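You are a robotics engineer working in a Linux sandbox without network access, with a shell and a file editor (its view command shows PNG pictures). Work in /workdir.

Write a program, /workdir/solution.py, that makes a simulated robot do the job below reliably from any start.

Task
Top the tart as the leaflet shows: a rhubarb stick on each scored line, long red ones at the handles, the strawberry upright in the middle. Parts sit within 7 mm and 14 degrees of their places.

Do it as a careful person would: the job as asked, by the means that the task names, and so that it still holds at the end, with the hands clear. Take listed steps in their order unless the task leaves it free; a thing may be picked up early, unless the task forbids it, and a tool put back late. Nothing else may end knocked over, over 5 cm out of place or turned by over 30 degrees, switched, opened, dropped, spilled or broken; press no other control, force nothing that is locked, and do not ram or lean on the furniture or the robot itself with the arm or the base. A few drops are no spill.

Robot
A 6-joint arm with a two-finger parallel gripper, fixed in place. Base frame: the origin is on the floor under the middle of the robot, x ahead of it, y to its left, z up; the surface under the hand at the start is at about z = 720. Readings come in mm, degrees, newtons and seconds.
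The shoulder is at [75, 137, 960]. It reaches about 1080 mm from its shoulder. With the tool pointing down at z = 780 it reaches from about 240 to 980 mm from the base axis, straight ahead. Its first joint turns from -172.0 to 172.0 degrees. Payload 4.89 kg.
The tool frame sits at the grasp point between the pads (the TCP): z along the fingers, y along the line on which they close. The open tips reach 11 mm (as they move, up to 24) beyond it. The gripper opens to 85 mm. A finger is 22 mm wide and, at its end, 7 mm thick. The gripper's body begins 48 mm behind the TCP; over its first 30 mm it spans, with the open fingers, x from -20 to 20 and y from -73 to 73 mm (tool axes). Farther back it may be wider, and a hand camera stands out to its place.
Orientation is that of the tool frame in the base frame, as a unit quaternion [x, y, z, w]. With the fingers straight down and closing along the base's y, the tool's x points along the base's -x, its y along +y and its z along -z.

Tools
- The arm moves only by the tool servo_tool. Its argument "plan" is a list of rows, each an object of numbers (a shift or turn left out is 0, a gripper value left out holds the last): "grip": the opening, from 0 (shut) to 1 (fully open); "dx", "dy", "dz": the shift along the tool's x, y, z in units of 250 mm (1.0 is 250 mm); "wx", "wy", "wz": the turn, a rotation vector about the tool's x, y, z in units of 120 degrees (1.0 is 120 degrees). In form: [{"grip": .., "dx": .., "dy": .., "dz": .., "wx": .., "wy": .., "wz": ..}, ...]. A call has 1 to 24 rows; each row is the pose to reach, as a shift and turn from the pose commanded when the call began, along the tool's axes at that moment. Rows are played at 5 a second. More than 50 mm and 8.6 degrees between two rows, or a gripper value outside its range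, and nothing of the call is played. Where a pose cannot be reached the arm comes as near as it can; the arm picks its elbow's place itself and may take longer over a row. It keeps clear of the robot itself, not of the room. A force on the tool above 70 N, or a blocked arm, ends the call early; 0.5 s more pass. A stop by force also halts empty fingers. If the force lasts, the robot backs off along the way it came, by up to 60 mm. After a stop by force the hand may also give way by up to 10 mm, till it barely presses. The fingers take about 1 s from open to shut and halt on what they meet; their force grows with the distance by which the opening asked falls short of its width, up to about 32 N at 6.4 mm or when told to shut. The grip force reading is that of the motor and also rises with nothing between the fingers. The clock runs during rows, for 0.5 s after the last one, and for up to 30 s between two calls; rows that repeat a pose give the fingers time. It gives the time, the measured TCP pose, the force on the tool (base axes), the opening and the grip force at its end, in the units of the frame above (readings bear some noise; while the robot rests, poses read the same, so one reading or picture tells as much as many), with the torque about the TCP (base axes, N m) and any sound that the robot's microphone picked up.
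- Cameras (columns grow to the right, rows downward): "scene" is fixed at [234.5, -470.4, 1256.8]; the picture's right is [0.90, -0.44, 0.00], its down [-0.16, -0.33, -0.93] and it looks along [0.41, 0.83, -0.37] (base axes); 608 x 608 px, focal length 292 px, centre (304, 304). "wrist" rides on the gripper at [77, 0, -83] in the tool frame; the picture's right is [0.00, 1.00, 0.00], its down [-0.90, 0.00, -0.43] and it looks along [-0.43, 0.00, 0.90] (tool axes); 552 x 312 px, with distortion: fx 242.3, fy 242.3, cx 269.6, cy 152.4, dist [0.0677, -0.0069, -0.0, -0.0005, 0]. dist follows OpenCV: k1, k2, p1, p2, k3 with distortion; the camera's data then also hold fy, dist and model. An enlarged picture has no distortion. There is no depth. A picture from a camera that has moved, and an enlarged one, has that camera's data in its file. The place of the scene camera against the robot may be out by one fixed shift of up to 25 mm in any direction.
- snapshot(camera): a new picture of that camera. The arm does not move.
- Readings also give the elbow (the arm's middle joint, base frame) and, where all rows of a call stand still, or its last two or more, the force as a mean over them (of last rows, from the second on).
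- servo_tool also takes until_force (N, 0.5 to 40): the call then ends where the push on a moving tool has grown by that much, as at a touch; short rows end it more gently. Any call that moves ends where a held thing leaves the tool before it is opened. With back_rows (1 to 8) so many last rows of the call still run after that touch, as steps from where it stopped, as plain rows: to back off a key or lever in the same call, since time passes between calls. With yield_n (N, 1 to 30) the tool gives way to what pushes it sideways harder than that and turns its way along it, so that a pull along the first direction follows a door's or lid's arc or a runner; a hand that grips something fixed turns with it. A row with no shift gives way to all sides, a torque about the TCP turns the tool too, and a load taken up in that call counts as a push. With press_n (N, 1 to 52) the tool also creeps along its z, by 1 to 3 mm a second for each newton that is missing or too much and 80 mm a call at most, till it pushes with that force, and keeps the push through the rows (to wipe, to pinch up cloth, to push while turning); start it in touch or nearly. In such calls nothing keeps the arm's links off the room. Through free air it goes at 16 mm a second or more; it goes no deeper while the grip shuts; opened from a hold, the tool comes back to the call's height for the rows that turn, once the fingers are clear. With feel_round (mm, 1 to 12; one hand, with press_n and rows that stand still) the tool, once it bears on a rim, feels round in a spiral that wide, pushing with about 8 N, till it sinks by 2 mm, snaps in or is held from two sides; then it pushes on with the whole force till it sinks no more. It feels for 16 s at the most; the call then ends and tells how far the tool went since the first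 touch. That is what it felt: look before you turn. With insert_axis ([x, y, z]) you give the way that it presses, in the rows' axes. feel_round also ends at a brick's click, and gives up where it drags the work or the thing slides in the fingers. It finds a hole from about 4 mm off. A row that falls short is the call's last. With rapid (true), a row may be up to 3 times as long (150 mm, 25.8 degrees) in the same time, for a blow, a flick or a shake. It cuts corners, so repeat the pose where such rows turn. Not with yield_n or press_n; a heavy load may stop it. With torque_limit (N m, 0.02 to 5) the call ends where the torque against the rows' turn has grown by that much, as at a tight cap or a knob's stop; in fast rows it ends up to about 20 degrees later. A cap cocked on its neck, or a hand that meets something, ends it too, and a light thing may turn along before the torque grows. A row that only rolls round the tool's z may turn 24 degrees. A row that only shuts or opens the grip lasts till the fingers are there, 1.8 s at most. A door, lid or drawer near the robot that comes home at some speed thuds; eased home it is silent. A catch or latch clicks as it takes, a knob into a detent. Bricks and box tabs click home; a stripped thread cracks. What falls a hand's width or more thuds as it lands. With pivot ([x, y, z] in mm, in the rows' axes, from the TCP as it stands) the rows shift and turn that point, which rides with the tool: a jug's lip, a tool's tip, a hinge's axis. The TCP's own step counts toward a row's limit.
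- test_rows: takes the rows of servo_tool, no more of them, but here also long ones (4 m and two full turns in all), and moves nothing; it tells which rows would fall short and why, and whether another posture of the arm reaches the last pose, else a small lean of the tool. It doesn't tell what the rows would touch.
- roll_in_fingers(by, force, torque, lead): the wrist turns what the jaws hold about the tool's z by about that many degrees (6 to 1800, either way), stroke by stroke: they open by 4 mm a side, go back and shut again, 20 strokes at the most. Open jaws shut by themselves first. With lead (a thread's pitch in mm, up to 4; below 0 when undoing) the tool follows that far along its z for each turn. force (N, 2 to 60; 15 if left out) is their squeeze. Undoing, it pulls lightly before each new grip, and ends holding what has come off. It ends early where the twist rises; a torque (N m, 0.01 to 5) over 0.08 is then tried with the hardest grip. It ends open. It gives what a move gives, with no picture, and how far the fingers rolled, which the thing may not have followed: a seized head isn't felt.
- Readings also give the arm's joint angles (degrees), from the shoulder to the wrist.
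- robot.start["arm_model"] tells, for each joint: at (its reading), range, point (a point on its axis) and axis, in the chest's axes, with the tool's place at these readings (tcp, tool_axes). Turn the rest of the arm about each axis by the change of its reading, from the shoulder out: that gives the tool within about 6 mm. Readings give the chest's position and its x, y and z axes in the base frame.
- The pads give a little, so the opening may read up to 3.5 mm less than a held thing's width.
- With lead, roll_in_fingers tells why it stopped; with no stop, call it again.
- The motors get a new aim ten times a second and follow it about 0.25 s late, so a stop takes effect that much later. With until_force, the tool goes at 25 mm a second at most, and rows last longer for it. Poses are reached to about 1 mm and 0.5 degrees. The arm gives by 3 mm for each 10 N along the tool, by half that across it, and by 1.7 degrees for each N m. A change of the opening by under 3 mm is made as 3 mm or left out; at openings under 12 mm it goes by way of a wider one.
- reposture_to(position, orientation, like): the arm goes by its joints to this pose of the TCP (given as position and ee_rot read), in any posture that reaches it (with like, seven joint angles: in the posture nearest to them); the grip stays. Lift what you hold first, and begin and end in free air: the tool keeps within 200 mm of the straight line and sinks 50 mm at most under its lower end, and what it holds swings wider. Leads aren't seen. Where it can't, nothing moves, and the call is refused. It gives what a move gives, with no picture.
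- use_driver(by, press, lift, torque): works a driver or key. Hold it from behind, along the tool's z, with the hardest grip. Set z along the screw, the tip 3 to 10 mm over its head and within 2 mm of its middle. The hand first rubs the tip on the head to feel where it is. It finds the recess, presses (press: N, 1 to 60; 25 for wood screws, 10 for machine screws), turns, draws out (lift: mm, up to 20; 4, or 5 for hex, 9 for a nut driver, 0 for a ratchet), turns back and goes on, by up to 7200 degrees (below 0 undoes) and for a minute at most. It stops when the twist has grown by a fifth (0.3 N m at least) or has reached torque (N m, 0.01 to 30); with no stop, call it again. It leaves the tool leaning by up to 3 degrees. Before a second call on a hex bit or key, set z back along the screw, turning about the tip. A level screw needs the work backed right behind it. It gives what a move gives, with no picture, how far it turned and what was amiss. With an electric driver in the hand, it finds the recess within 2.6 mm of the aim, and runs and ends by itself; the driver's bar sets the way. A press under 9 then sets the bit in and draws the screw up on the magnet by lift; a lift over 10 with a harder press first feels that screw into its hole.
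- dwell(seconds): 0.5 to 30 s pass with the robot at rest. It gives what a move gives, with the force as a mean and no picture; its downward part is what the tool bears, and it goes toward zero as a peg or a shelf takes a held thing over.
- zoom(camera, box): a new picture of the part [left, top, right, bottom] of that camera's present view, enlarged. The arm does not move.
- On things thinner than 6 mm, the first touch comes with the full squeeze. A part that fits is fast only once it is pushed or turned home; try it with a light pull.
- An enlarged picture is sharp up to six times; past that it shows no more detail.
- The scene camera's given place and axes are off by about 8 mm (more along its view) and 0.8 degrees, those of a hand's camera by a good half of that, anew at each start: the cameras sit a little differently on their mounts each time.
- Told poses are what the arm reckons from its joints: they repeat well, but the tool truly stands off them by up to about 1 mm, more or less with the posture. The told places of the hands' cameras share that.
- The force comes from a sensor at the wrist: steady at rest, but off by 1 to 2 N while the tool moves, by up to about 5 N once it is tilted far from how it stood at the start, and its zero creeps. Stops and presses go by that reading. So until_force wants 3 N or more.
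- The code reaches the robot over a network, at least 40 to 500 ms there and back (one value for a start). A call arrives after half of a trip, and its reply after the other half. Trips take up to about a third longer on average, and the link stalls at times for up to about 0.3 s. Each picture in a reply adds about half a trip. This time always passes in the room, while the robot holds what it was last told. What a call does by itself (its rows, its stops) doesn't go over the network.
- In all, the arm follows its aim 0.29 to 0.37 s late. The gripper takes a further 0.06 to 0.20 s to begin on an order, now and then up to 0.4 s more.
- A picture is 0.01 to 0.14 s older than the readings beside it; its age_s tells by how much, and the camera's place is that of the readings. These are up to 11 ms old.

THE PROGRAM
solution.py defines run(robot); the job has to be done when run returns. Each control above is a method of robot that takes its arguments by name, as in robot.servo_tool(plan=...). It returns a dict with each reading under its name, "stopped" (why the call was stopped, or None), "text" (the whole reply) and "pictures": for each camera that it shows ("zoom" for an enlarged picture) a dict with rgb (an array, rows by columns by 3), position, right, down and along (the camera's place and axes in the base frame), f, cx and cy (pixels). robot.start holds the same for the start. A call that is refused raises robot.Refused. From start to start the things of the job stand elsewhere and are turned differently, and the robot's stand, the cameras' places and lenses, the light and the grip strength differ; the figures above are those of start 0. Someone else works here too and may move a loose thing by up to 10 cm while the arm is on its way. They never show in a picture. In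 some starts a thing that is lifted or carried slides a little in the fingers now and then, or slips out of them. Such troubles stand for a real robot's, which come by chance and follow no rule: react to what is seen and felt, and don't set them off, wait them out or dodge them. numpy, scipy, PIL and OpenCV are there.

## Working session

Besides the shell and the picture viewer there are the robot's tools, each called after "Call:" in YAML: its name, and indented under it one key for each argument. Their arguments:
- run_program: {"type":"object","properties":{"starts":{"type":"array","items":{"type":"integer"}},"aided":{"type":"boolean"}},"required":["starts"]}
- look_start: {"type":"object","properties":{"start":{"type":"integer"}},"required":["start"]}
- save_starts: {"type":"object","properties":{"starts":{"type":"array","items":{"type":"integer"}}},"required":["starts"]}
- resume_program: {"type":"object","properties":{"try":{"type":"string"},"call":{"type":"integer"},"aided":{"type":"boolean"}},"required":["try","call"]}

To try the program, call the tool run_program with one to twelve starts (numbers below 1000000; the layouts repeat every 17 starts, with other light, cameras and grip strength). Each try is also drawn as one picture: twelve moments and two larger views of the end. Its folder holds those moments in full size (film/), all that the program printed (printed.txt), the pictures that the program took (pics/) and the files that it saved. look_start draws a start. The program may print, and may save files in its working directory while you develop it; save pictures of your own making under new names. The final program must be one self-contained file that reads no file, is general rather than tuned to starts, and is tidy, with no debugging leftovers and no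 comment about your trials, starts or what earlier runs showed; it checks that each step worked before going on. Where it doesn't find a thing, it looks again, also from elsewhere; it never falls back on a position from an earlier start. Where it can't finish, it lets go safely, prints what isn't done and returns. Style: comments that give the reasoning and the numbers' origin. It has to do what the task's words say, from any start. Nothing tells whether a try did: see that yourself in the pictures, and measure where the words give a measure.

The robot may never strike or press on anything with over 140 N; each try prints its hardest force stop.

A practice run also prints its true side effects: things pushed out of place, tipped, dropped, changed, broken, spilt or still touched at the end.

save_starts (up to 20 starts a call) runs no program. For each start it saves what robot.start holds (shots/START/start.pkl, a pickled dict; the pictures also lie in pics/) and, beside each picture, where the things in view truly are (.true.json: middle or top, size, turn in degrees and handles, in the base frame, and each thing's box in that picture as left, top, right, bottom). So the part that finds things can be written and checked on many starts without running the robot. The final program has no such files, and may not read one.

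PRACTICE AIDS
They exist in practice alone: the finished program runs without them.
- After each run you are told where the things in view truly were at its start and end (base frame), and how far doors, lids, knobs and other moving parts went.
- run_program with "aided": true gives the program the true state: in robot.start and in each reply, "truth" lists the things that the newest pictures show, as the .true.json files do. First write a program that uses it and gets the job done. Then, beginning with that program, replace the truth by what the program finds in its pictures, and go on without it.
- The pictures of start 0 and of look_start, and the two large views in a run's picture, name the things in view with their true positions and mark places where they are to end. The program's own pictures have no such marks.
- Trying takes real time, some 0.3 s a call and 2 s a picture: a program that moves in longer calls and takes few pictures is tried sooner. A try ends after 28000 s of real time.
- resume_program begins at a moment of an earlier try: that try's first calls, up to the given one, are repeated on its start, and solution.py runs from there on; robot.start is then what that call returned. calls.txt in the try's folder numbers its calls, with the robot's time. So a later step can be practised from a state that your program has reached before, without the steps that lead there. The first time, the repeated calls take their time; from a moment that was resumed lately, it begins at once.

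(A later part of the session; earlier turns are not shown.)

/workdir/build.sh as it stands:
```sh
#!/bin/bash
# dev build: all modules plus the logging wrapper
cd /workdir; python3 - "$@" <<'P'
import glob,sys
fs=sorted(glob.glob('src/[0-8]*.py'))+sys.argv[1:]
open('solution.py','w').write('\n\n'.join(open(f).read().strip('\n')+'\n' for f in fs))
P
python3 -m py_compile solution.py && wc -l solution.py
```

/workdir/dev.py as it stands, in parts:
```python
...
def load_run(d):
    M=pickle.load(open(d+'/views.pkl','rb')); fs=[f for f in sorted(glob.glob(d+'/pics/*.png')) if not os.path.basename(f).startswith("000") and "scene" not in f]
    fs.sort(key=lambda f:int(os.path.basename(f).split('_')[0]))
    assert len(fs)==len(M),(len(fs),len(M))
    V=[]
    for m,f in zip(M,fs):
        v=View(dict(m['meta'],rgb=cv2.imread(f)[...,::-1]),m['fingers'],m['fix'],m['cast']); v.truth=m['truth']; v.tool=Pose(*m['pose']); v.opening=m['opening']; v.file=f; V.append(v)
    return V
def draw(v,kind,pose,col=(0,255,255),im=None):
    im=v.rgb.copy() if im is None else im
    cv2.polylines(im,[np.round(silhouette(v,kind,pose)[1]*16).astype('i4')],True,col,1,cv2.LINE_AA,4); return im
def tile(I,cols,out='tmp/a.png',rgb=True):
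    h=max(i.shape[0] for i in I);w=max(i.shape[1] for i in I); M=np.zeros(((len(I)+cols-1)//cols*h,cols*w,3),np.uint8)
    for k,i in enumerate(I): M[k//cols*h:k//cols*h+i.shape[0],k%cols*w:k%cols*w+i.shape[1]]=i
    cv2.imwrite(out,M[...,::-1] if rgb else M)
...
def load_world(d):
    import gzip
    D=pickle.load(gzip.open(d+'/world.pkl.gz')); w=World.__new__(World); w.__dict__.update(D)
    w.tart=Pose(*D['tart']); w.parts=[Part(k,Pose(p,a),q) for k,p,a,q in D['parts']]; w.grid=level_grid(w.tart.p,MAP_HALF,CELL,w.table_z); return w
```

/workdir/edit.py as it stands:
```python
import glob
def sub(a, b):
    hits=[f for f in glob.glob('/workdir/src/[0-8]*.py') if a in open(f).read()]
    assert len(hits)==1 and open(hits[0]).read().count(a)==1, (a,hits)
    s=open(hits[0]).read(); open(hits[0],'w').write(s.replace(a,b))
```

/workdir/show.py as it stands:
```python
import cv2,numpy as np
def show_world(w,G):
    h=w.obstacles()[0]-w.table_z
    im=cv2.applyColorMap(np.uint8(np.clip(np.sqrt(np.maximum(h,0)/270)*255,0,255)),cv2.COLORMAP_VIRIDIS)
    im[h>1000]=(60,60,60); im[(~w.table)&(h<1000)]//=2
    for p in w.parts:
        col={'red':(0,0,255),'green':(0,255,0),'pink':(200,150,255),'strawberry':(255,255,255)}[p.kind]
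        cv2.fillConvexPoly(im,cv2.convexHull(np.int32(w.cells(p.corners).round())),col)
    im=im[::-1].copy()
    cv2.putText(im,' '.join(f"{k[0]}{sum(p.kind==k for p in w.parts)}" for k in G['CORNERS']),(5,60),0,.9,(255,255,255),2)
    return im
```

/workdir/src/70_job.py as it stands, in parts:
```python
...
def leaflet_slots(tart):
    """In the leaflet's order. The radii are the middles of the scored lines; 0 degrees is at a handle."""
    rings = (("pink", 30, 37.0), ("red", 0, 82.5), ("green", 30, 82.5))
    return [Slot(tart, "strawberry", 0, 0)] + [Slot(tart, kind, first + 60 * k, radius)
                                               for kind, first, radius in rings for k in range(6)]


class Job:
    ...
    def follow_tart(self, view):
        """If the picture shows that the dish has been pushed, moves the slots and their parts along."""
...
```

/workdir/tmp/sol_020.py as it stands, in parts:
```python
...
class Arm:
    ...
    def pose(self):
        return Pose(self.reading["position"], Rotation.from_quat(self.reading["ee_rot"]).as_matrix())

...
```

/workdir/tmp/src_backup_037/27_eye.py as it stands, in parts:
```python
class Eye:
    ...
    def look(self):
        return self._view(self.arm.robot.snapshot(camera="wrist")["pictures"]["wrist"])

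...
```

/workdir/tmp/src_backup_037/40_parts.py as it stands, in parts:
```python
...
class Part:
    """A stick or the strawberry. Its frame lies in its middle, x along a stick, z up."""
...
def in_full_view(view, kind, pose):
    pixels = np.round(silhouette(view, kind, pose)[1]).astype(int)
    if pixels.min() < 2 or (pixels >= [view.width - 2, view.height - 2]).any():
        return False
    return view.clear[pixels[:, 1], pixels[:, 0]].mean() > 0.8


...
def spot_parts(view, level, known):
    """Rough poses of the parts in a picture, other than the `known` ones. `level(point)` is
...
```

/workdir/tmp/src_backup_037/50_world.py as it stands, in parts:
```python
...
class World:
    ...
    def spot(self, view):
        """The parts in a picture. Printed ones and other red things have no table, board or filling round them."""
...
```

View /workdir/tmp/a.png

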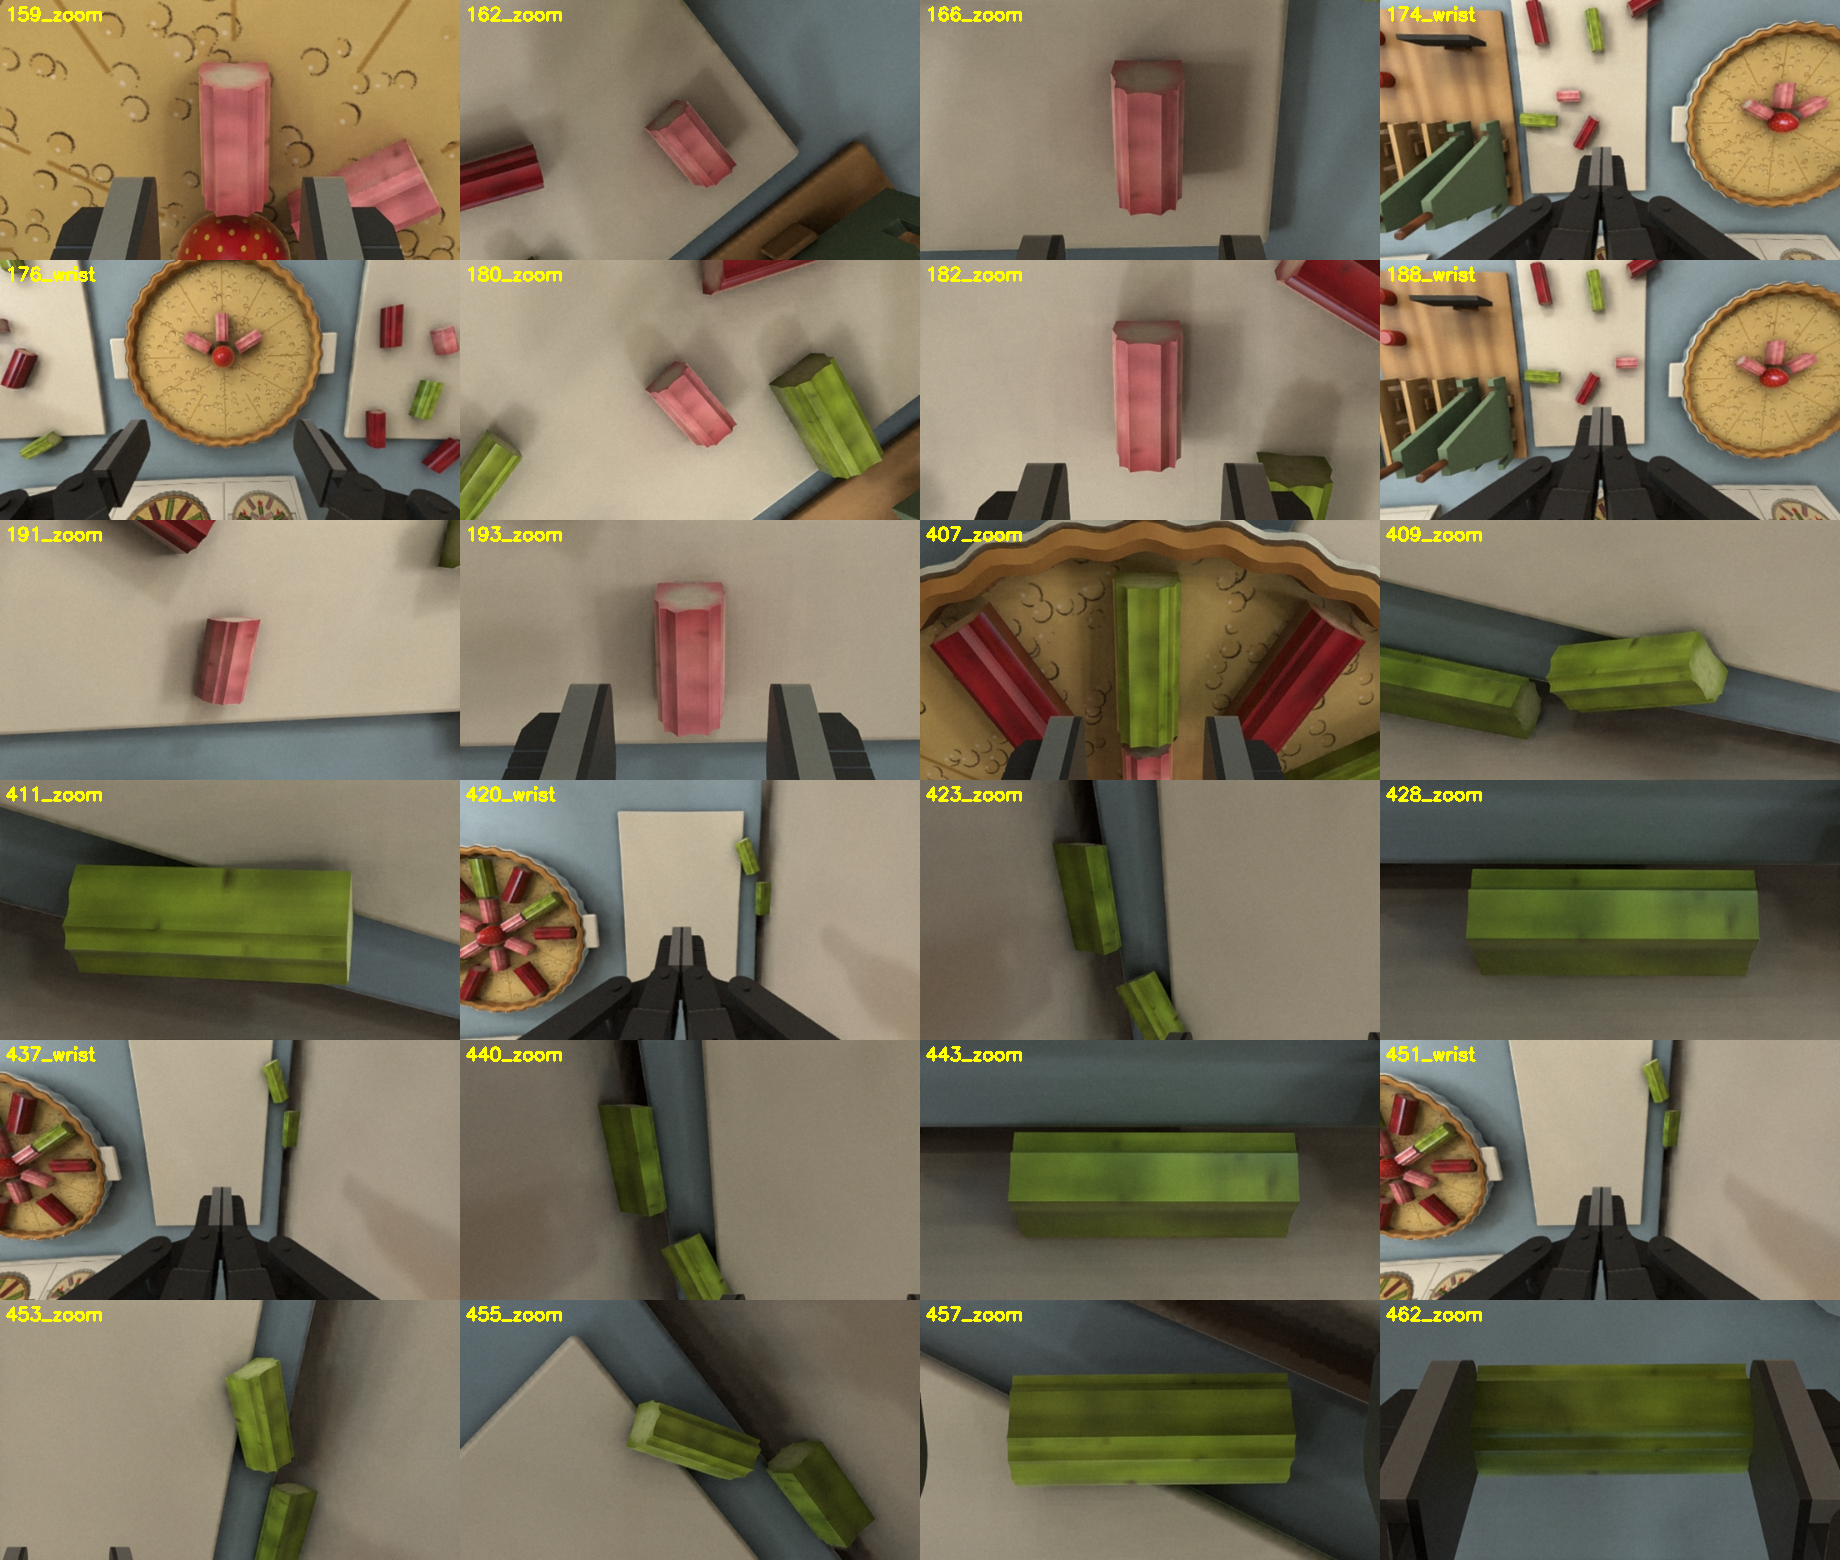

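```bash
cd /workdir; cp solution.py tmp/final_039.py; ./build.sh src/90_dev.py; cat ev.sh
```

```text
2005 solution.py
#!/bin/bash
for d in "$@"; do echo "== $d"; sed -n 2p $d/log.txt | cut -c1-100; grep -E "blocked|no route|no way|no plan|travel stopped|put aside|lost at|search|Traceback|stage|gone|stopped|text|inspect|in place|tart |push|over clutter|hard" $d/log.txt | cut -c1-150; done
```

Call:
run_program:
  starts: [98,115,132]

```text
start 98: the program ran to its end; ended at 1214 s after 496 calls; force stops 0; side effects: none; picture: runs/040_start98/film.png
truly, at the start (base frame, mm): long green rhubarb stick middle [120.0, 776.0, 734.0], turned -110.0 degrees; long red rhubarb stick middle [469.0, 344.0, 736.0], turned -18.0 degrees; long green rhubarb stick middle [689.0, 343.0, 736.0], turned -50.0 degrees; long red rhubarb stick middle [656.0, 406.0, 736.0], turned -166.0 degrees; long green rhubarb stick middle [147.0, 839.0, 727.0], turned -135.0 degrees; long red rhubarb stick middle [590.0, 258.0, 736.0], turned 53.0 degrees; long green rhubarb stick middle [544.0, 319.0, 736.0], turned 54.0 degrees; long green rhubarb stick middle [730.0, 487.0, 733.0], turned -17.0 degrees; short pink rhubarb stick middle [312.0, 650.0, 728.0], turned -124.0 degrees; strawberry middle [389.0, 366.0, 734.0], turned -95.0 degrees
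truly, at the end (base frame, mm): long red rhubarb stick middle [401.0, 647.0, 750.0], turned 135.0 degrees; long green rhubarb stick middle [519.0, 645.0, 750.0], turned -135.0 degrees; long red rhubarb stick middle [437.0, 507.0, 750.0], turned -105.0 degrees; long green rhubarb stick middle [381.0, 609.0, 750.0], turned -15.0 degrees; long red rhubarb stick middle [481.0, 668.0, 750.0], turned 75.0 degrees; long green rhubarb stick middle [480.0, 508.0, 750.0], turned 105.0 degrees; long red rhubarb stick middle [518.0, 528.0, 750.0], turned 134.0 degrees; long green rhubarb stick middle [439.0, 668.0, 750.0], turned -76.0 degrees; long red rhubarb stick middle [539.0, 608.0, 750.0], turned 15.0 degrees; long green rhubarb stick middle [403.0, 528.0, 750.0], turned 45.0 degrees; long red rhubarb stick middle [379.0, 567.0, 750.0], turned 15.0 degrees; long green rhubarb stick middle [538.0, 566.0, 750.0], turned -16.0 degrees; short pink rhubarb stick middle [424.0, 597.0, 750.0], turned 165.0 degrees; short pink rhubarb stick middle [433.0, 561.0, 750.0], turned -136.0 degrees; short pink rhubarb stick middle [469.0, 551.0, 750.0], turned -75.0 degrees; short pink rhubarb stick middle [496.0, 577.0, 750.0], turned 165.0 degrees
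The tart is topped.
clock 1212.2 calls 496 views 155 cpu 207

start 115: the program ran to its end; ended at 1084 s after 468 calls; force stops 0; side effects: none; picture: runs/040_start115/film.png
truly, at the start (base frame, mm): long red rhubarb stick middle [386.0, 812.0, 736.0], turned 50.0 degrees; long green rhubarb stick middle [120.0, 776.0, 734.0], turned -110.0 degrees; long red rhubarb stick middle [469.0, 344.0, 736.0], turned -18.0 degrees; long green rhubarb stick middle [316.0, 825.0, 736.0], turned 35.0 degrees; long green rhubarb stick middle [689.0, 343.0, 736.0], turned -50.0 degrees; long red rhubarb stick middle [656.0, 406.0, 736.0], turned -166.0 degrees; long green rhubarb stick middle [147.0, 839.0, 727.0], turned -135.0 degrees; long red rhubarb stick middle [590.0, 258.0, 736.0], turned 53.0 degrees; long green rhubarb stick middle [544.0, 319.0, 736.0], turned 54.0 degrees; long red rhubarb stick middle [286.0, 718.0, 736.0], turned 51.0 degrees; long green rhubarb stick middle [730.0, 487.0, 733.0], turned -17.0 degrees; short pink rhubarb stick middle [576.0, 395.0, 736.0], turned -167.0 degrees; short pink rhubarb stick middle [679.0, 530.0, 735.0], turned -11.0 degrees; short pink rhubarb stick middle [741.0, 417.0, 736.0], turned 134.0 degrees; strawberry middle [389.0, 366.0, 734.0], turned -95.0 degrees; pastry board middle [621.0, 369.0, 724.0], turned -45.0 degrees
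truly, at the end (base frame, mm): long red rhubarb stick middle [380.0, 567.0, 750.0], turned 15.0 degrees; long green rhubarb stick middle [518.0, 645.0, 750.0], turned -135.0 degrees; long red rhubarb stick middle [438.0, 508.0, 750.0], turned -105.0 degrees; long green rhubarb stick middle [380.0, 609.0, 750.0], turned -15.0 degrees; long red rhubarb stick middle [481.0, 668.0, 750.0], turned 74.0 degrees; long green rhubarb stick middle [480.0, 507.0, 750.0], turned 105.0 degrees; long red rhubarb stick middle [518.0, 527.0, 750.0], turned 135.0 degrees; long green rhubarb stick middle [438.0, 668.0, 750.0], turned -75.0 degrees; long red rhubarb stick middle [539.0, 608.0, 750.0], turned 15.0 degrees; long green rhubarb stick middle [401.0, 529.0, 750.0], turned 45.0 degrees; long red rhubarb stick middle [401.0, 646.0, 750.0], turned 135.0 degrees; long green rhubarb stick middle [539.0, 566.0, 750.0], turned -15.0 degrees; short pink rhubarb stick middle [424.0, 596.0, 750.0], turned 165.0 degrees; short pink rhubarb stick middle [433.0, 562.0, 750.0], turned -136.0 degrees; short pink rhubarb stick middle [468.0, 551.0, 750.0], turned -75.0 degrees; short pink rhubarb stick middle [496.0, 577.0, 750.0], turned 164.0 degrees
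The tart is topped.
clock 1082.5 calls 468 views 137 cpu 191

start 132: the program ran to its end; ended at 997 s after 451 calls; force stops 0; side effects: none; picture: runs/040_start132/film.png
truly, at the start (base frame, mm): long red rhubarb stick middle [386.0, 812.0, 736.0], turned 50.0 degrees; long red rhubarb stick middle [469.0, 344.0, 736.0], turned -18.0 degrees; long green rhubarb stick middle [316.0, 825.0, 736.0], turned 35.0 degrees; long green rhubarb stick middle [689.0, 343.0, 736.0], turned -50.0 degrees; long red rhubarb stick middle [656.0, 406.0, 736.0], turned -166.0 degrees; long green rhubarb stick middle [147.0, 839.0, 727.0], turned -135.0 degrees; long red rhubarb stick middle [590.0, 258.0, 736.0], turned 53.0 degrees; long green rhubarb stick middle [544.0, 319.0, 736.0], turned 54.0 degrees; long red rhubarb stick middle [286.0, 718.0, 736.0], turned 51.0 degrees; long green rhubarb stick middle [730.0, 487.0, 733.0], turned -17.0 degrees; short pink rhubarb stick middle [576.0, 394.0, 736.0], turned -167.0 degrees; short pink rhubarb stick middle [679.0, 530.0, 735.0], turned -11.0 degrees; short pink rhubarb stick middle [741.0, 417.0, 736.0], turned 134.0 degrees; strawberry middle [389.0, 366.0, 734.0], turned -95.0 degrees; pastry board middle [621.0, 369.0, 724.0], turned -45.0 degrees; tart dish middle [460.0, 587.0, 736.0], turned -45.0 degrees
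truly, at the end (base frame, mm): long red rhubarb stick middle [379.0, 568.0, 750.0], turned 14.0 degrees; long green rhubarb stick middle [517.0, 647.0, 750.0], turned -135.0 degrees; long red rhubarb stick middle [439.0, 507.0, 750.0], turned -105.0 degrees; long green rhubarb stick middle [381.0, 610.0, 750.0], turned -16.0 degrees; long red rhubarb stick middle [480.0, 667.0, 750.0], turned 74.0 degrees; long green rhubarb stick middle [479.0, 507.0, 750.0], turned 104.0 degrees; long red rhubarb stick middle [518.0, 527.0, 750.0], turned 135.0 degrees; long green rhubarb stick middle [437.0, 668.0, 750.0], turned -76.0 degrees; long red rhubarb stick middle [539.0, 609.0, 750.0], turned 15.0 degrees; long green rhubarb stick middle [400.0, 530.0, 750.0], turned 45.0 degrees; long red rhubarb stick middle [400.0, 645.0, 750.0], turned 135.0 degrees; long green rhubarb stick middle [538.0, 564.0, 750.0], turned -15.0 degrees; short pink rhubarb stick middle [423.0, 596.0, 750.0], turned -16.0 degrees; short pink rhubarb stick middle [433.0, 562.0, 750.0], turned -136.0 degrees; short pink rhubarb stick middle [467.0, 551.0, 750.0], turned -76.0 degrees; short pink rhubarb stick middle [496.0, 577.0, 750.0], turned -16.0 degrees
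The tart is topped.
clock 995.2 calls 451 views 135 cpu 169
```

```bash
cd /workdir; ./ev.sh runs/040_*; awk '/slot green/{n++} n>=5' runs/040_start98/log.txt | grep -vE "check|in hand|touch|tart" | cut -c1-165 | head -70
```

```text
== runs/040_start115
[53s c28 v14] parts {'strawberry': 1, 'pink': 6, 'red': 6, 'green': 6}
[53s c28 v14] calibrated [-1.3  1.8 -1.5] [0.24, -0.2, -0.04] 0.28 7 6 tart [459.6 587.1 741.7] 134.8
[109s c53 v21]   plan stage 21.1 w 32 44 lean 50 in hand [-4.   0.  22.9] goal [263.6 571.1 727.6] y60 p0 r-102
[138s c66 v24]   plan stage 12.6 w 32 44 lean 20 in hand [-0.   0.  20.4] goal [411.6 395.1 730.4] y-120 p0 r30
[243s c113 v36]   plan stage 13.5 w 16 28 lean 45 in hand [-7.   0.  18.5] goal [263.6 571.1 727.7] y0 p0 r0
[552s c248 v74]   plan stage 9.6 w 50 62 lean 10 in hand [-4.  -0.  17.9] goal [263.6 571.1 727.7] y60 p0 r0
[611s c273 v81]   plan stage 10.6 w 50 62 lean 22 in hand [-0.   0.  17.9] goal [263.6 571.1 729.7] y0 p0 r-15
[788s c347 v101]   plan stage 13.7 w 19 31 lean 52 in hand [-8.   0.  18.4] goal [263.6 571.1 727.7] y0 p0 r0
[869s c378 v110]   plan stage 22.1 w 50 57 lean 30 in hand [ 4.  -0.  22.9] goal [263.6 571.1 728.8] y-150 p0 r-102
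[876s c380 v110]   blocked on the way down [-0.1 -0.4 15.9] [0.2, -0.5, -0.2]
[912s c393 v114]   plan stage 11.8 w 50 62 lean 31 in hand [ 0.   0.  17.9] goal [423.6 393.1 729.7] y-120 p0 r15
[994s c426 v123]   plan stage 21.2 w 50 62 lean 50 in hand [-4.   0.  20.4] goal [263.6 573.1 728.9] y30 p0 r87
[1031s c441 v127]   plan stage 13.1 w 50 62 lean 30 in hand [ 0.   0.  17.9] goal [263.6 573.1 731. ] y-150 p0 r-30
[1079s c462 v132] inspect
[1082s c464 v133]   tart (array([ 0. , -0.1,  0. ]), np.float64(0.0))
== runs/040_start132
[52s c28 v14] parts {'strawberry': 1, 'pink': 6, 'red': 6, 'green': 6}
[52s c28 v14] calibrated [ 0.3 -1.6  2.3] [0.2, 0.38, 0.07] 0.23 7 6 tart [458.6 587.2 741. ] 134.6
[111s c53 v22]   plan stage 26.2 w 16 23 lean 3 in hand [-0.   0.  18.5] goal [262.6 573.2 726.9] y-120 p0 r-177
[136s c65 v25]   plan stage 20.2 w 32 44 lean 20 in hand [-4.   0.  22.9] goal [262.6 573.2 726.9] y-90 p0 r-102
[162s c77 v28]   plan stage 13.6 w 32 44 lean 30 in hand [-0.   0.  22.9] goal [262.6 573.2 729.6] y-90 p0 r-30
[267s c124 v40]   plan stage 13.9 w 16 28 lean 45 in hand [-7.   0.  20.7] goal [262.6 573.2 727. ] y0 p0 r0
[543s c248 v75]   plan stage 9.3 w 50 62 lean 10 in hand [ 0.  -0.  17.9] goal [262.6 573.2 727. ] y60 p0 r0
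[605s c275 v83]   plan stage 10.6 w 50 62 lean 22 in hand [ 0.   0.  17.9] goal [262.6 573.2 729. ] y0 p0 r-15
[768s c347 v103]   plan stage 13.7 w 19 31 lean 52 in hand [-8.  -0.  18.4] goal [262.6 573.2 727. ] y0 p0 r0
[827s c374 v111]   plan stage 11.7 w 50 62 lean 31 in hand [ 0.   0.  17.9] goal [262.6 573.2 729. ] y-120 p0 r15
[910s c407 v120]   plan stage 20.6 w 50 62 lean 50 in hand [-4.   0.  20.4] goal [262.6 573.2 728. ] y-150 p0 r-102
[945s c424 v125]   plan stage 13.1 w 50 62 lean 30 in hand [ 0.   0.  17.9] goal [262.6 573.2 730.3] y-150 p0 r-30
[992s c445 v130] inspect
[995s c447 v131]   tart (array([ 0.2, -0.3,  0. ]), np.float64(0.0))
== runs/040_start98
[74s c28 v14] parts {'strawberry': 1, 'pink': 6, 'red': 6, 'green': 6}
[74s c28 v14] calibrated [ 2.4  2.8 -1.6] [0.08, -0.24, 0.23] 0.22 7 6 tart [459.9 586.8 742.5] 134.7
[135s c52 v20]   plan stage 21.4 w 32 44 lean 40 in hand [-0.   0.  25.4] goal [411.9 394.8 728.4] y60 p0 r-102
[164s c64 v23]   plan stage 13.9 w 32 44 lean 30 in hand [ 0.  -0.  22.9] goal [225.9 672.8 739.2] y-150 p0 r30
[270s c108 v35]   plan stage 12.2 w 32 44 lean 19 in hand [ 0.  -0.  22.9] goal [263.9 570.8 728.5] y0 p0 r0
[358s c140 v43]   plan stage 11.8 w 16 28 lean 40 in hand [ 7.  -0.  20.7] goal [263.9 570.8 728.5] y120 p0 r0
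[469s c189 v57]   gone or other kind
[616s c250 v76]   plan stage 9.6 w 50 62 lean 10 in hand [-4.  -0.  17.9] goal [263.9 570.8 728.5] y60 p0 r0
[684s c277 v84]   plan stage 10.5 w 50 62 lean 22 in hand [-4.   0.  17.9] goal [263.9 570.8 728.5] y0 p0 r0
[784s c319 v95]   stopped: stopped in row 8: the held thing left the tool; the commanded pose is now the measured one [401.4, 529.9, 813.1]
[784s c319 v95]   travel stopped [401.4 529.9 813.1] [0.1, -0.2, -0.2]
[784s c319 v95]   lost at [401.4 529.9 813.1] 13.2
[784s c319 v95] inspect
[786s c321 v96]   tart (array([ 0.2, -0.1,  0. ]), np.float64(0.0))
[837s c343 v104]   put aside
[847s c347 v104]   lost at [256.3 563.1 796.6] 26.4
[849s c349 v105] inspect
[857s c351 v106]   tart (array([ 0.3, -0.1,  0. ]), np.float64(0.0))
[867s c359 v112]   in place already
[911s c379 v119]   plan stage 13.7 w 19 31 lean 52 in hand [-8.  -0.  18.4] goal [263.9 570.8 728.5] y0 p0 r0
[1008s c415 v128]   no plan
[1042s c424 v132]   plan stage 12.3 w 50 62 lean 31 in hand [ 0.   0.  20.4] goal [423.9 392.8 730.5] y-120 p0 r15
[1115s c452 v139]   plan stage 20.9 w 50 62 lean 40 in hand [ 0.   0.  22.9] goal [263.9 572.8 729.6] y-150 p0 r-102
[1148s c465 v142]   plan stage 13.1 w 50 62 lean 30 in hand [-0.   0.  17.9] goal [263.9 572.8 731.8] y-150 p0 r-30
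[1200s c486 v147] inspect
[1204s c488 v148]   tart (array([ 0.2, -0.1,  0. ]), np.float64(0.0))
[1212s c495 v154]   tart (array([-0.1, -0. ,  0. ]), np.float64(0.0))
[867s c359 v112] slot green 150 try 1 part green [265.2 571.3 728.5] 0.85
[870s c361 v113]   fit green 1 0.92 [265.3 571.5 728.5] y44 p-0 r0  cert 16.1 cover [0.97]
[874s c363 v114]   fit green 2 0.83 [265.2 571.2 728.5] y44 p-0 r0  cert 26.7 cover [0.97, 0.91]
[880s c365 v114]   gripped 18.0 13.5 width 18.6 [0.4, 0.0, 0.6] off [0.3 0.7 0.8]
[894s c372 v116] slot green 210 try 1 part green [733.4 487.5 728.5] 0.74
[898s c374 v117]   fit green 1 0.57 [730.3 483.8 736.5] y-22 p-0 r-0  cert 10.5 cover [0.89]
[904s c376 v118]   fit green 2 0.77 [730.2 486.5 732.9] y-18 p-7 r-15  cert 28.8 cover [0.94, 0.95]
[908s c377 v118]   cramped 14
[911s c379 v119]   fit green 3 0.8 [730.  486.4 733.3] y-18 p-8 r-15  cert 45.1 cover [0.94, 0.95, 0.93]
[919s c381 v119]   gripped 18.5 11.9 width 18.6 [4.0, -1.6, 0.0] off [ 0.1  1.1 -0.5]
[934s c387 v120] slot green 210 try 2 part green [263.9 570.8 728.5] 0.85
[938s c389 v121]   fit green 1 0.91 [262.9 570.4 728.5] y-0 p0 r-0  cert 11.9 cover [0.94]
[941s c391 v122]   fit green 2 0.8 [263.2 570.5 728.5] y-0 p0 r-0  cert 23.4 cover [0.93, 0.95]
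[949s c393 v122]   gripped 18.0 14.0 width 18.6 [0.8, 0.2, 0.7] off [-0.7  0.3  0.1]
[963s c400 v124] slot green 270 try 1 part green [149.7 840.8 728.5] 0.87
[972s c402 v125]   fit green 1 0.84 [149.8 837.6 731.7] y45 p-0 r66  cert 0.2 cover [0.95]
[979s c404 v125]   cramped 12
[984s c407 v126]   fit green 2 0.86 [148.1 839.1 727.4] y-135 p0 r-165  cert 8.7 cover [0.97, 0.93]
[990s c408 v126]   cramped 12
[1002s c413 v127]   fit green 3 0.84 [148.1 839.  727.4] y-135 p-0 r-165  cert 10.0 cover [0.98, 0.93, 0.93]
[1008s c415 v128]   fit green 4 0.81 [148.  839.1 727.3] y-135 p0 r-165  cert 10.4 cover [0.97, 0.93, 0.93, 0.91]
[1008s c415 v128]   no plan
[1016s c417 v129] slot green 270 try 2 part green [120.4 777.6 728.5] 0.74
[1025s c419 v130]   fit green 1 0.37 [121.6 773.3 736.5] y-114 p-0 r0  cert 5.7 cover [0.9]
[1032s c421 v131]   fit green 2 0.78 [121.  775.7 734.7] y-111 p8 r18  cert 13.4 cover [0.93, 0.91]
[1042s c424 v132]   fit green 3 0.8 [121.1 775.7 734.3] y-111 p8 r18  cert 21.9 cover [0.93, 0.91, 0.99]
[1050s c426 v132]   gripped 49.3 10.6 width 50.0 [-1.5, 1.2, 2.6] off [-0.7  0.6  1.1]
[1066s c433 v133] slot green 270 try 3 part green [423.9 392.8 730.5] 0.78
[1071s c435 v134]   fit green 1 0.88 [427.3 390.7 728.5] y-120 p0 r0  cert 12.8 cover [0.95]
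[1074s c437 v135]   fit green 2 0.88 [427.2 390.8 728.5] y-120 p-0 r0  cert 29.0 cover [0.95, 0.92]
[1082s c439 v135]   gripped 18.0 11.3 width 18.6 [0.4, 0.3, 0.4] off [-0.4  0.2  0.5]
[1096s c446 v137] slot green 330 try 1 part green [148.2 840.8 728.5] 0.86
[1105s c449 v138]   fit green 1 0.71 [147.4 840.2 728.5] y45 p0 r-0  cert 0.1 cover [0.97]
[1112s c450 v138]   cramped 12
[1115s c452 v139]   fit green 2 0.85 [148.2 838.8 727.5] y-135 p1 r-165  cert 6.2 cover [0.97, 0.89]
[1123s c454 v139]   gripped 49.3 10.5 width 50.0 [-1.8, 0.0, 2.6] off [-0.5  1.3 -0.1]
[1124s c455 v139]   cramped 12
[1140s c461 v140] slot green 330 try 2 part green [263.9 572.8 729.6] 0.86
[1144s c463 v141]   fit green 1 0.88 [264.9 572.3 729.6] y-150 p0 r-102  cert 3.3 cover [0.92]
[1148s c465 v142]   fit green 2 0.78 [264.7 572.  729.6] y-150 p0 r-102  cert 15.5 cover [0.91, 0.9]
[1155s c467 v142]   gripped 48.8 10.5 width 50.0 [-0.9, 0.1, 2.3] off [-0.6  0.4 -0.2]
[1169s c473 v143] slot green 330 try 3 part green [263.9 572.8 731.8] 0.77
[1174s c475 v144]   fit green 1 0.97 [261.2 578.4 728.5] y-150 p-0 r0  cert 1.5 cover [0.97]
[1178s c477 v145]   fit green 2 0.9 [261.1 578.2 728.5] y-150 p-0 r0  cert 15.4 cover [0.96, 0.91]
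[1185s c479 v145]   gripped 18.0 14.2 width 18.6 [0.2, -0.2, 0.4] off [ 0.5  0.6 -0.1]
[1200s c486 v147] inspect
[1212s c496 v155] drift [0.8 1.5 2.5]
```

```bash
cd /workdir; awk -F'[s[]' '$2>=765 && $2<=880' runs/040_start98/log.txt | cut -c1-170; grep -E "gripped" runs/040_start*/log.txt | awk '{print $6}' | sort -n | head -8 | tr '\n' ' '; for d in runs/040_*; do grep -c "slot " $d/log.txt; done
```

```text
[765s c311 v93]   check green 30 0.86 off [1.2 0.3] 
[765s c311 v93] slot green 90 try 1 part green [545.  318.9 736.5] 0.81
[769s c313 v94]   fit green 1 0.86 [544.  318.3 736.5] y53 p-0 r-0  cert 12.1 cover [0.94]
[773s c315 v95]   fit green 2 0.84 [544.2 318.2 736.5] y53 p0 r-0  cert 24.6 cover [0.94, 0.88]
[773s c315 v95]   plan final 0.5 w 19 31 lean 0 in hand [ 0.  -0.  20.6] goal [401.3 528.8 750.5] y45 p0 r0
[780s c317 v95]   gripped 18.0 12.2 width 18.6 [0.1, 0.2, 0.8] off [0.4 0.7 0.5]
[784s c319 v95]   stopped: stopped in row 8: the held thing left the tool; the commanded pose is now the measured one [401.4, 529.9, 813.1]
[784s c319 v95]   travel stopped [401.4 529.9 813.1] [0.1, -0.2, -0.2]
[784s c319 v95]   lost at [401.4 529.9 813.1] 13.2
[784s c319 v95] inspect
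[786s c321 v96]   tart (array([ 0.2, -0.1,  0. ]), np.float64(0.0))
[786s c322 v97]   check green 30 0.84 off [1.7 0.4] 
[786s c322 v97]   check pink 90 0.73 off [0.4 0.1] 
[786s c322 v97]   check pink 150 0.89 off [0.1 0.2] 
[786s c322 v97]   check pink 30 0.85 off [0.8 0.1] 
[786s c322 v97]   check red 0 0.77 off [1.3 0.1] 
[786s c322 v97]   check red 60 0.79 off [0.4 0. ] 
[786s c322 v97]   check strawberry 0 0.91 off [1. 0.] 
[786s c323 v98]   check pink 210 0.88 off [0.7 0.7] 
[786s c323 v98]   check pink 330 0.88 off [1.  1.1] 
[786s c323 v98]   check pink 270 0.87 off [1.  0.4] 
[786s c323 v98]   check red 300 0.7 off [1.6 0.2] 
[786s c323 v98]   check red 240 0.73 off [1.2 0. ] 
[786s c324 v99]   check red 180 0.77 off [0.9 0.6] 
[786s c325 v100]   check red 120 0.64 off [0.7 0.3] 
[786s c325 v100] slot green 90 try 2 part green [690.6 342.1 736.5] 0.85
[799s c328 v101]   fit green 1 0.82 [689.2 342.3 736.5] y-51 p0 r-0  cert 7.2 cover [0.88]
[799s c328 v101]   cramped 34
[810s c331 v102]   fit green 2 0.64 [689.3 342.8 736.5] y-51 p0 r-0  cert 17.5 cover [0.87, 0.84]
[810s c331 v102]   plan final 3.2 w 19 31 lean 10 in hand [-8.   0.  20.6] goal [401.3 528.8 750.5] y45 p0 r0
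[817s c333 v102]   gripped 18.5 12.7 width 18.6 [1.1, -0.3, 0.4] off [-0.3 -0.1  0.4]
[824s c336 v103]   in hand 0.59 [ 1.  -0.   0.2] [0.  0.6 0. ] 
[829s c338 v103]   touch [ 0.4 -0.2 16.3]
[831s c340 v104]   in hand 0.64 [-0.3 -0.   0.1] [0.  0.3 0. ] 
[835s c342 v104]   touch [-0.3  0.3 16.2]
[837s c343 v104]   put aside
[847s c347 v104]   lost at [256.3 563.1 796.6] 26.4
[849s c349 v105] inspect
[857s c351 v106]   tart (array([ 0.3, -0.1,  0. ]), np.float64(0.0))
[857s c352 v107]   check green 30 0.82 off [1.9 0.4] 
[857s c352 v107]   check pink 90 0.76 off [0.3 0.5] 
[857s c352 v107]   check pink 150 0.9 off [0.1 0.1] 
[857s c352 v107]   check pink 30 0.85 off [0.7 0.4] 
[857s c352 v107]   check red 0 0.79 off [1.2 0.2] 
[857s c352 v107]   check red 60 0.8 off [0.4 0.1] 
[857s c352 v107]   check strawberry 0 0.9 off [1. 0.] 
[857s c353 v108]   check pink 210 0.88 off [0.9 0.7] 
[857s c353 v108]   check pink 330 0.87 off [0.8 1. ] 
[857s c353 v108]   check pink 270 0.87 off [1.  0.2] 
[857s c353 v108]   check red 300 0.71 off [1.7 0. ] 
[857s c353 v108]   check red 240 0.73 off [1.4 0. ] 
[857s c354 v109]   check red 180 0.78 off [1.  0.6] 
[857s c355 v110]   check red 120 0.66 off [0.7 0.3] 
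[857s c355 v110] slot green 90 try 3 part green [404.6 527.7 750.5] 0.8
[863s c357 v111]   fit green 1 0.85 [403.7 528.6 750.5] y44 p0 r0  cert 11.3 cover [0.98]
[867s c359 v112]   fit green 2 0.75 [403.3 527.8 750.5] y44 p0 r0  cert 30.7 cover [0.96, 0.89]
[867s c359 v112]   in place already
[867s c359 v112] slot green 150 try 1 part green [265.2 571.3 728.5] 0.85
[870s c361 v113]   fit green 1 0.92 [265.3 571.5 728.5] y44 p-0 r0  cert 16.1 cover [0.97]
[874s c363 v114]   fit green 2 0.83 [265.2 571.2 728.5] y44 p-0 r0  cert 26.7 cover [0.97, 0.91]
[874s c363 v114]   plan final 0.6 w 19 31 lean 0 in hand [ 0.   0.  20.6] goal [480.8 507.  750.5] y105 p0 r0
[880s c365 v114]   gripped 18.0 13.5 width 18.6 [0.4, 0.0, 0.6] off [0.3 0.7 0.8]
0.9 1.1 1.2 10.4 10.5 10.5 10.6 10.6 30
29
33
```

```bash
cd /workdir; cat > t26.py <<'E'
from dev import *
d='runs/040_start98'
V=load_run(d); w=load_world(d); slots=leaflet_slots(w.tart)
w.parts=[]
for s in slots:
    if s.kind!='green' or s.angle==30:
        p=Part(s.kind,s.pose); p.placed=True; w.parts.append(p)
I=[]
for k in (95,105):
    v=V[k]; im=v.rgb.copy()
    raw=spot_parts(v,w.level,w.parts); kept=w.spot(v)
    print(k,[(p.kind,p.pose.p.round(),round(p.quality,2)) for p in raw],'|',[(p.kind,p.pose.p.round()) for p in kept])
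    print([ (s.kind,s.angle) for s in slots if not in_full_view(v,s.kind,s.pose)])
    for p in raw: draw(v,p.kind,p.pose,im=im)
    I.append(cv2.resize(im,None,fx=1.6,fy=1.6))
tile(I,2)
E
python3 t26.py
```

```text
95 [('green', array([735., 483., 729.]), 0.6)] | [('green', array([735., 483., 729.]))]
[('green', 90)]
105 [('green', array([736., 482., 729.]), 0.58)] | [('green', array([736., 482., 729.]))]
[('green', 90)]
```

View /workdir/tmp/a.png

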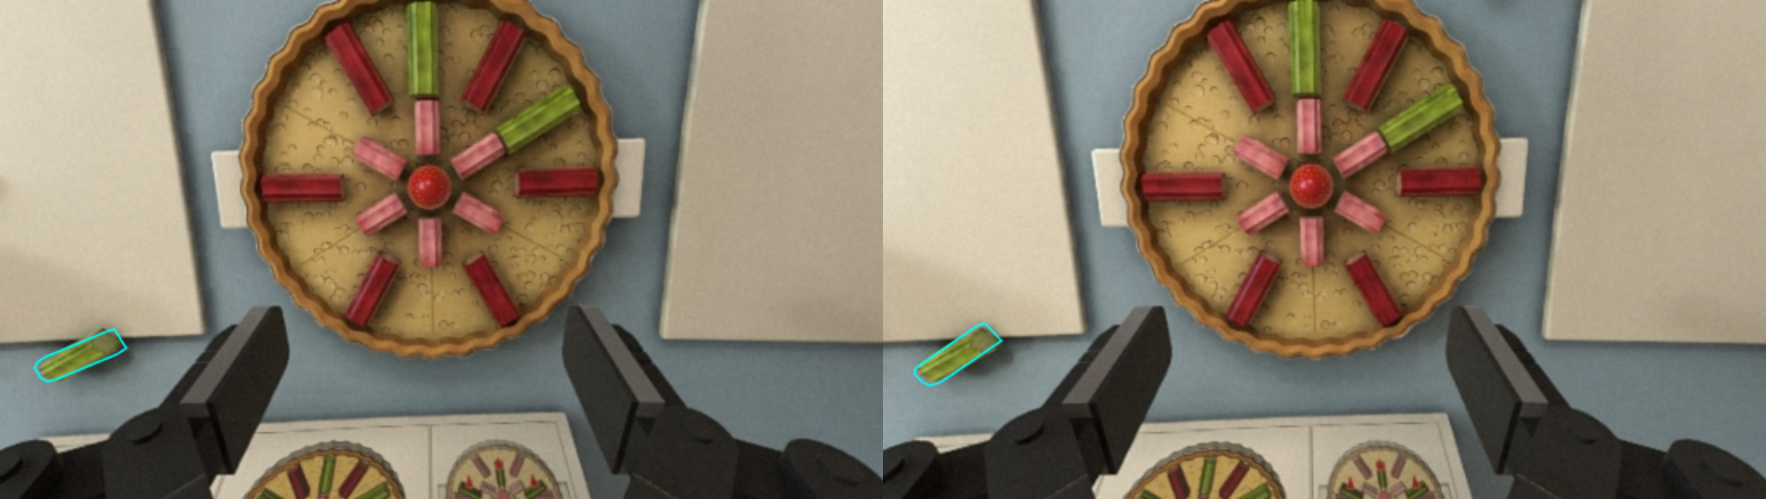

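```bash
cd /workdir; cat > tmp/e3.py <<'E'
import sys; sys.path.insert(0,'/workdir')
from edit import sub
sub('''        """Checks the dish and every placed part from above, and looks for strays."""
        unchecked = [slot for slot in self.slots if slot.part]
''','''        """Checks the dish and every placed part from above, and looks for strays. A picture's edge
        cuts off one rim of the dish, so it takes two at least, from different sides."""
        unchecked, looks = [slot for slot in self.slots if slot.part], 0
''')
sub('''            whole = self.eye.look()
            self.follow_tart(whole)
''','''            whole, looks = self.eye.look(), looks + 1
            self.follow_tart(whole)
''')
sub('''            if not unchecked:
                return
''','''            if looks > 1 and not unchecked:
                return
''')
E
python3 tmp/e3.py; ./build.sh src/90_dev.py
```

```text
2006 solution.py
```

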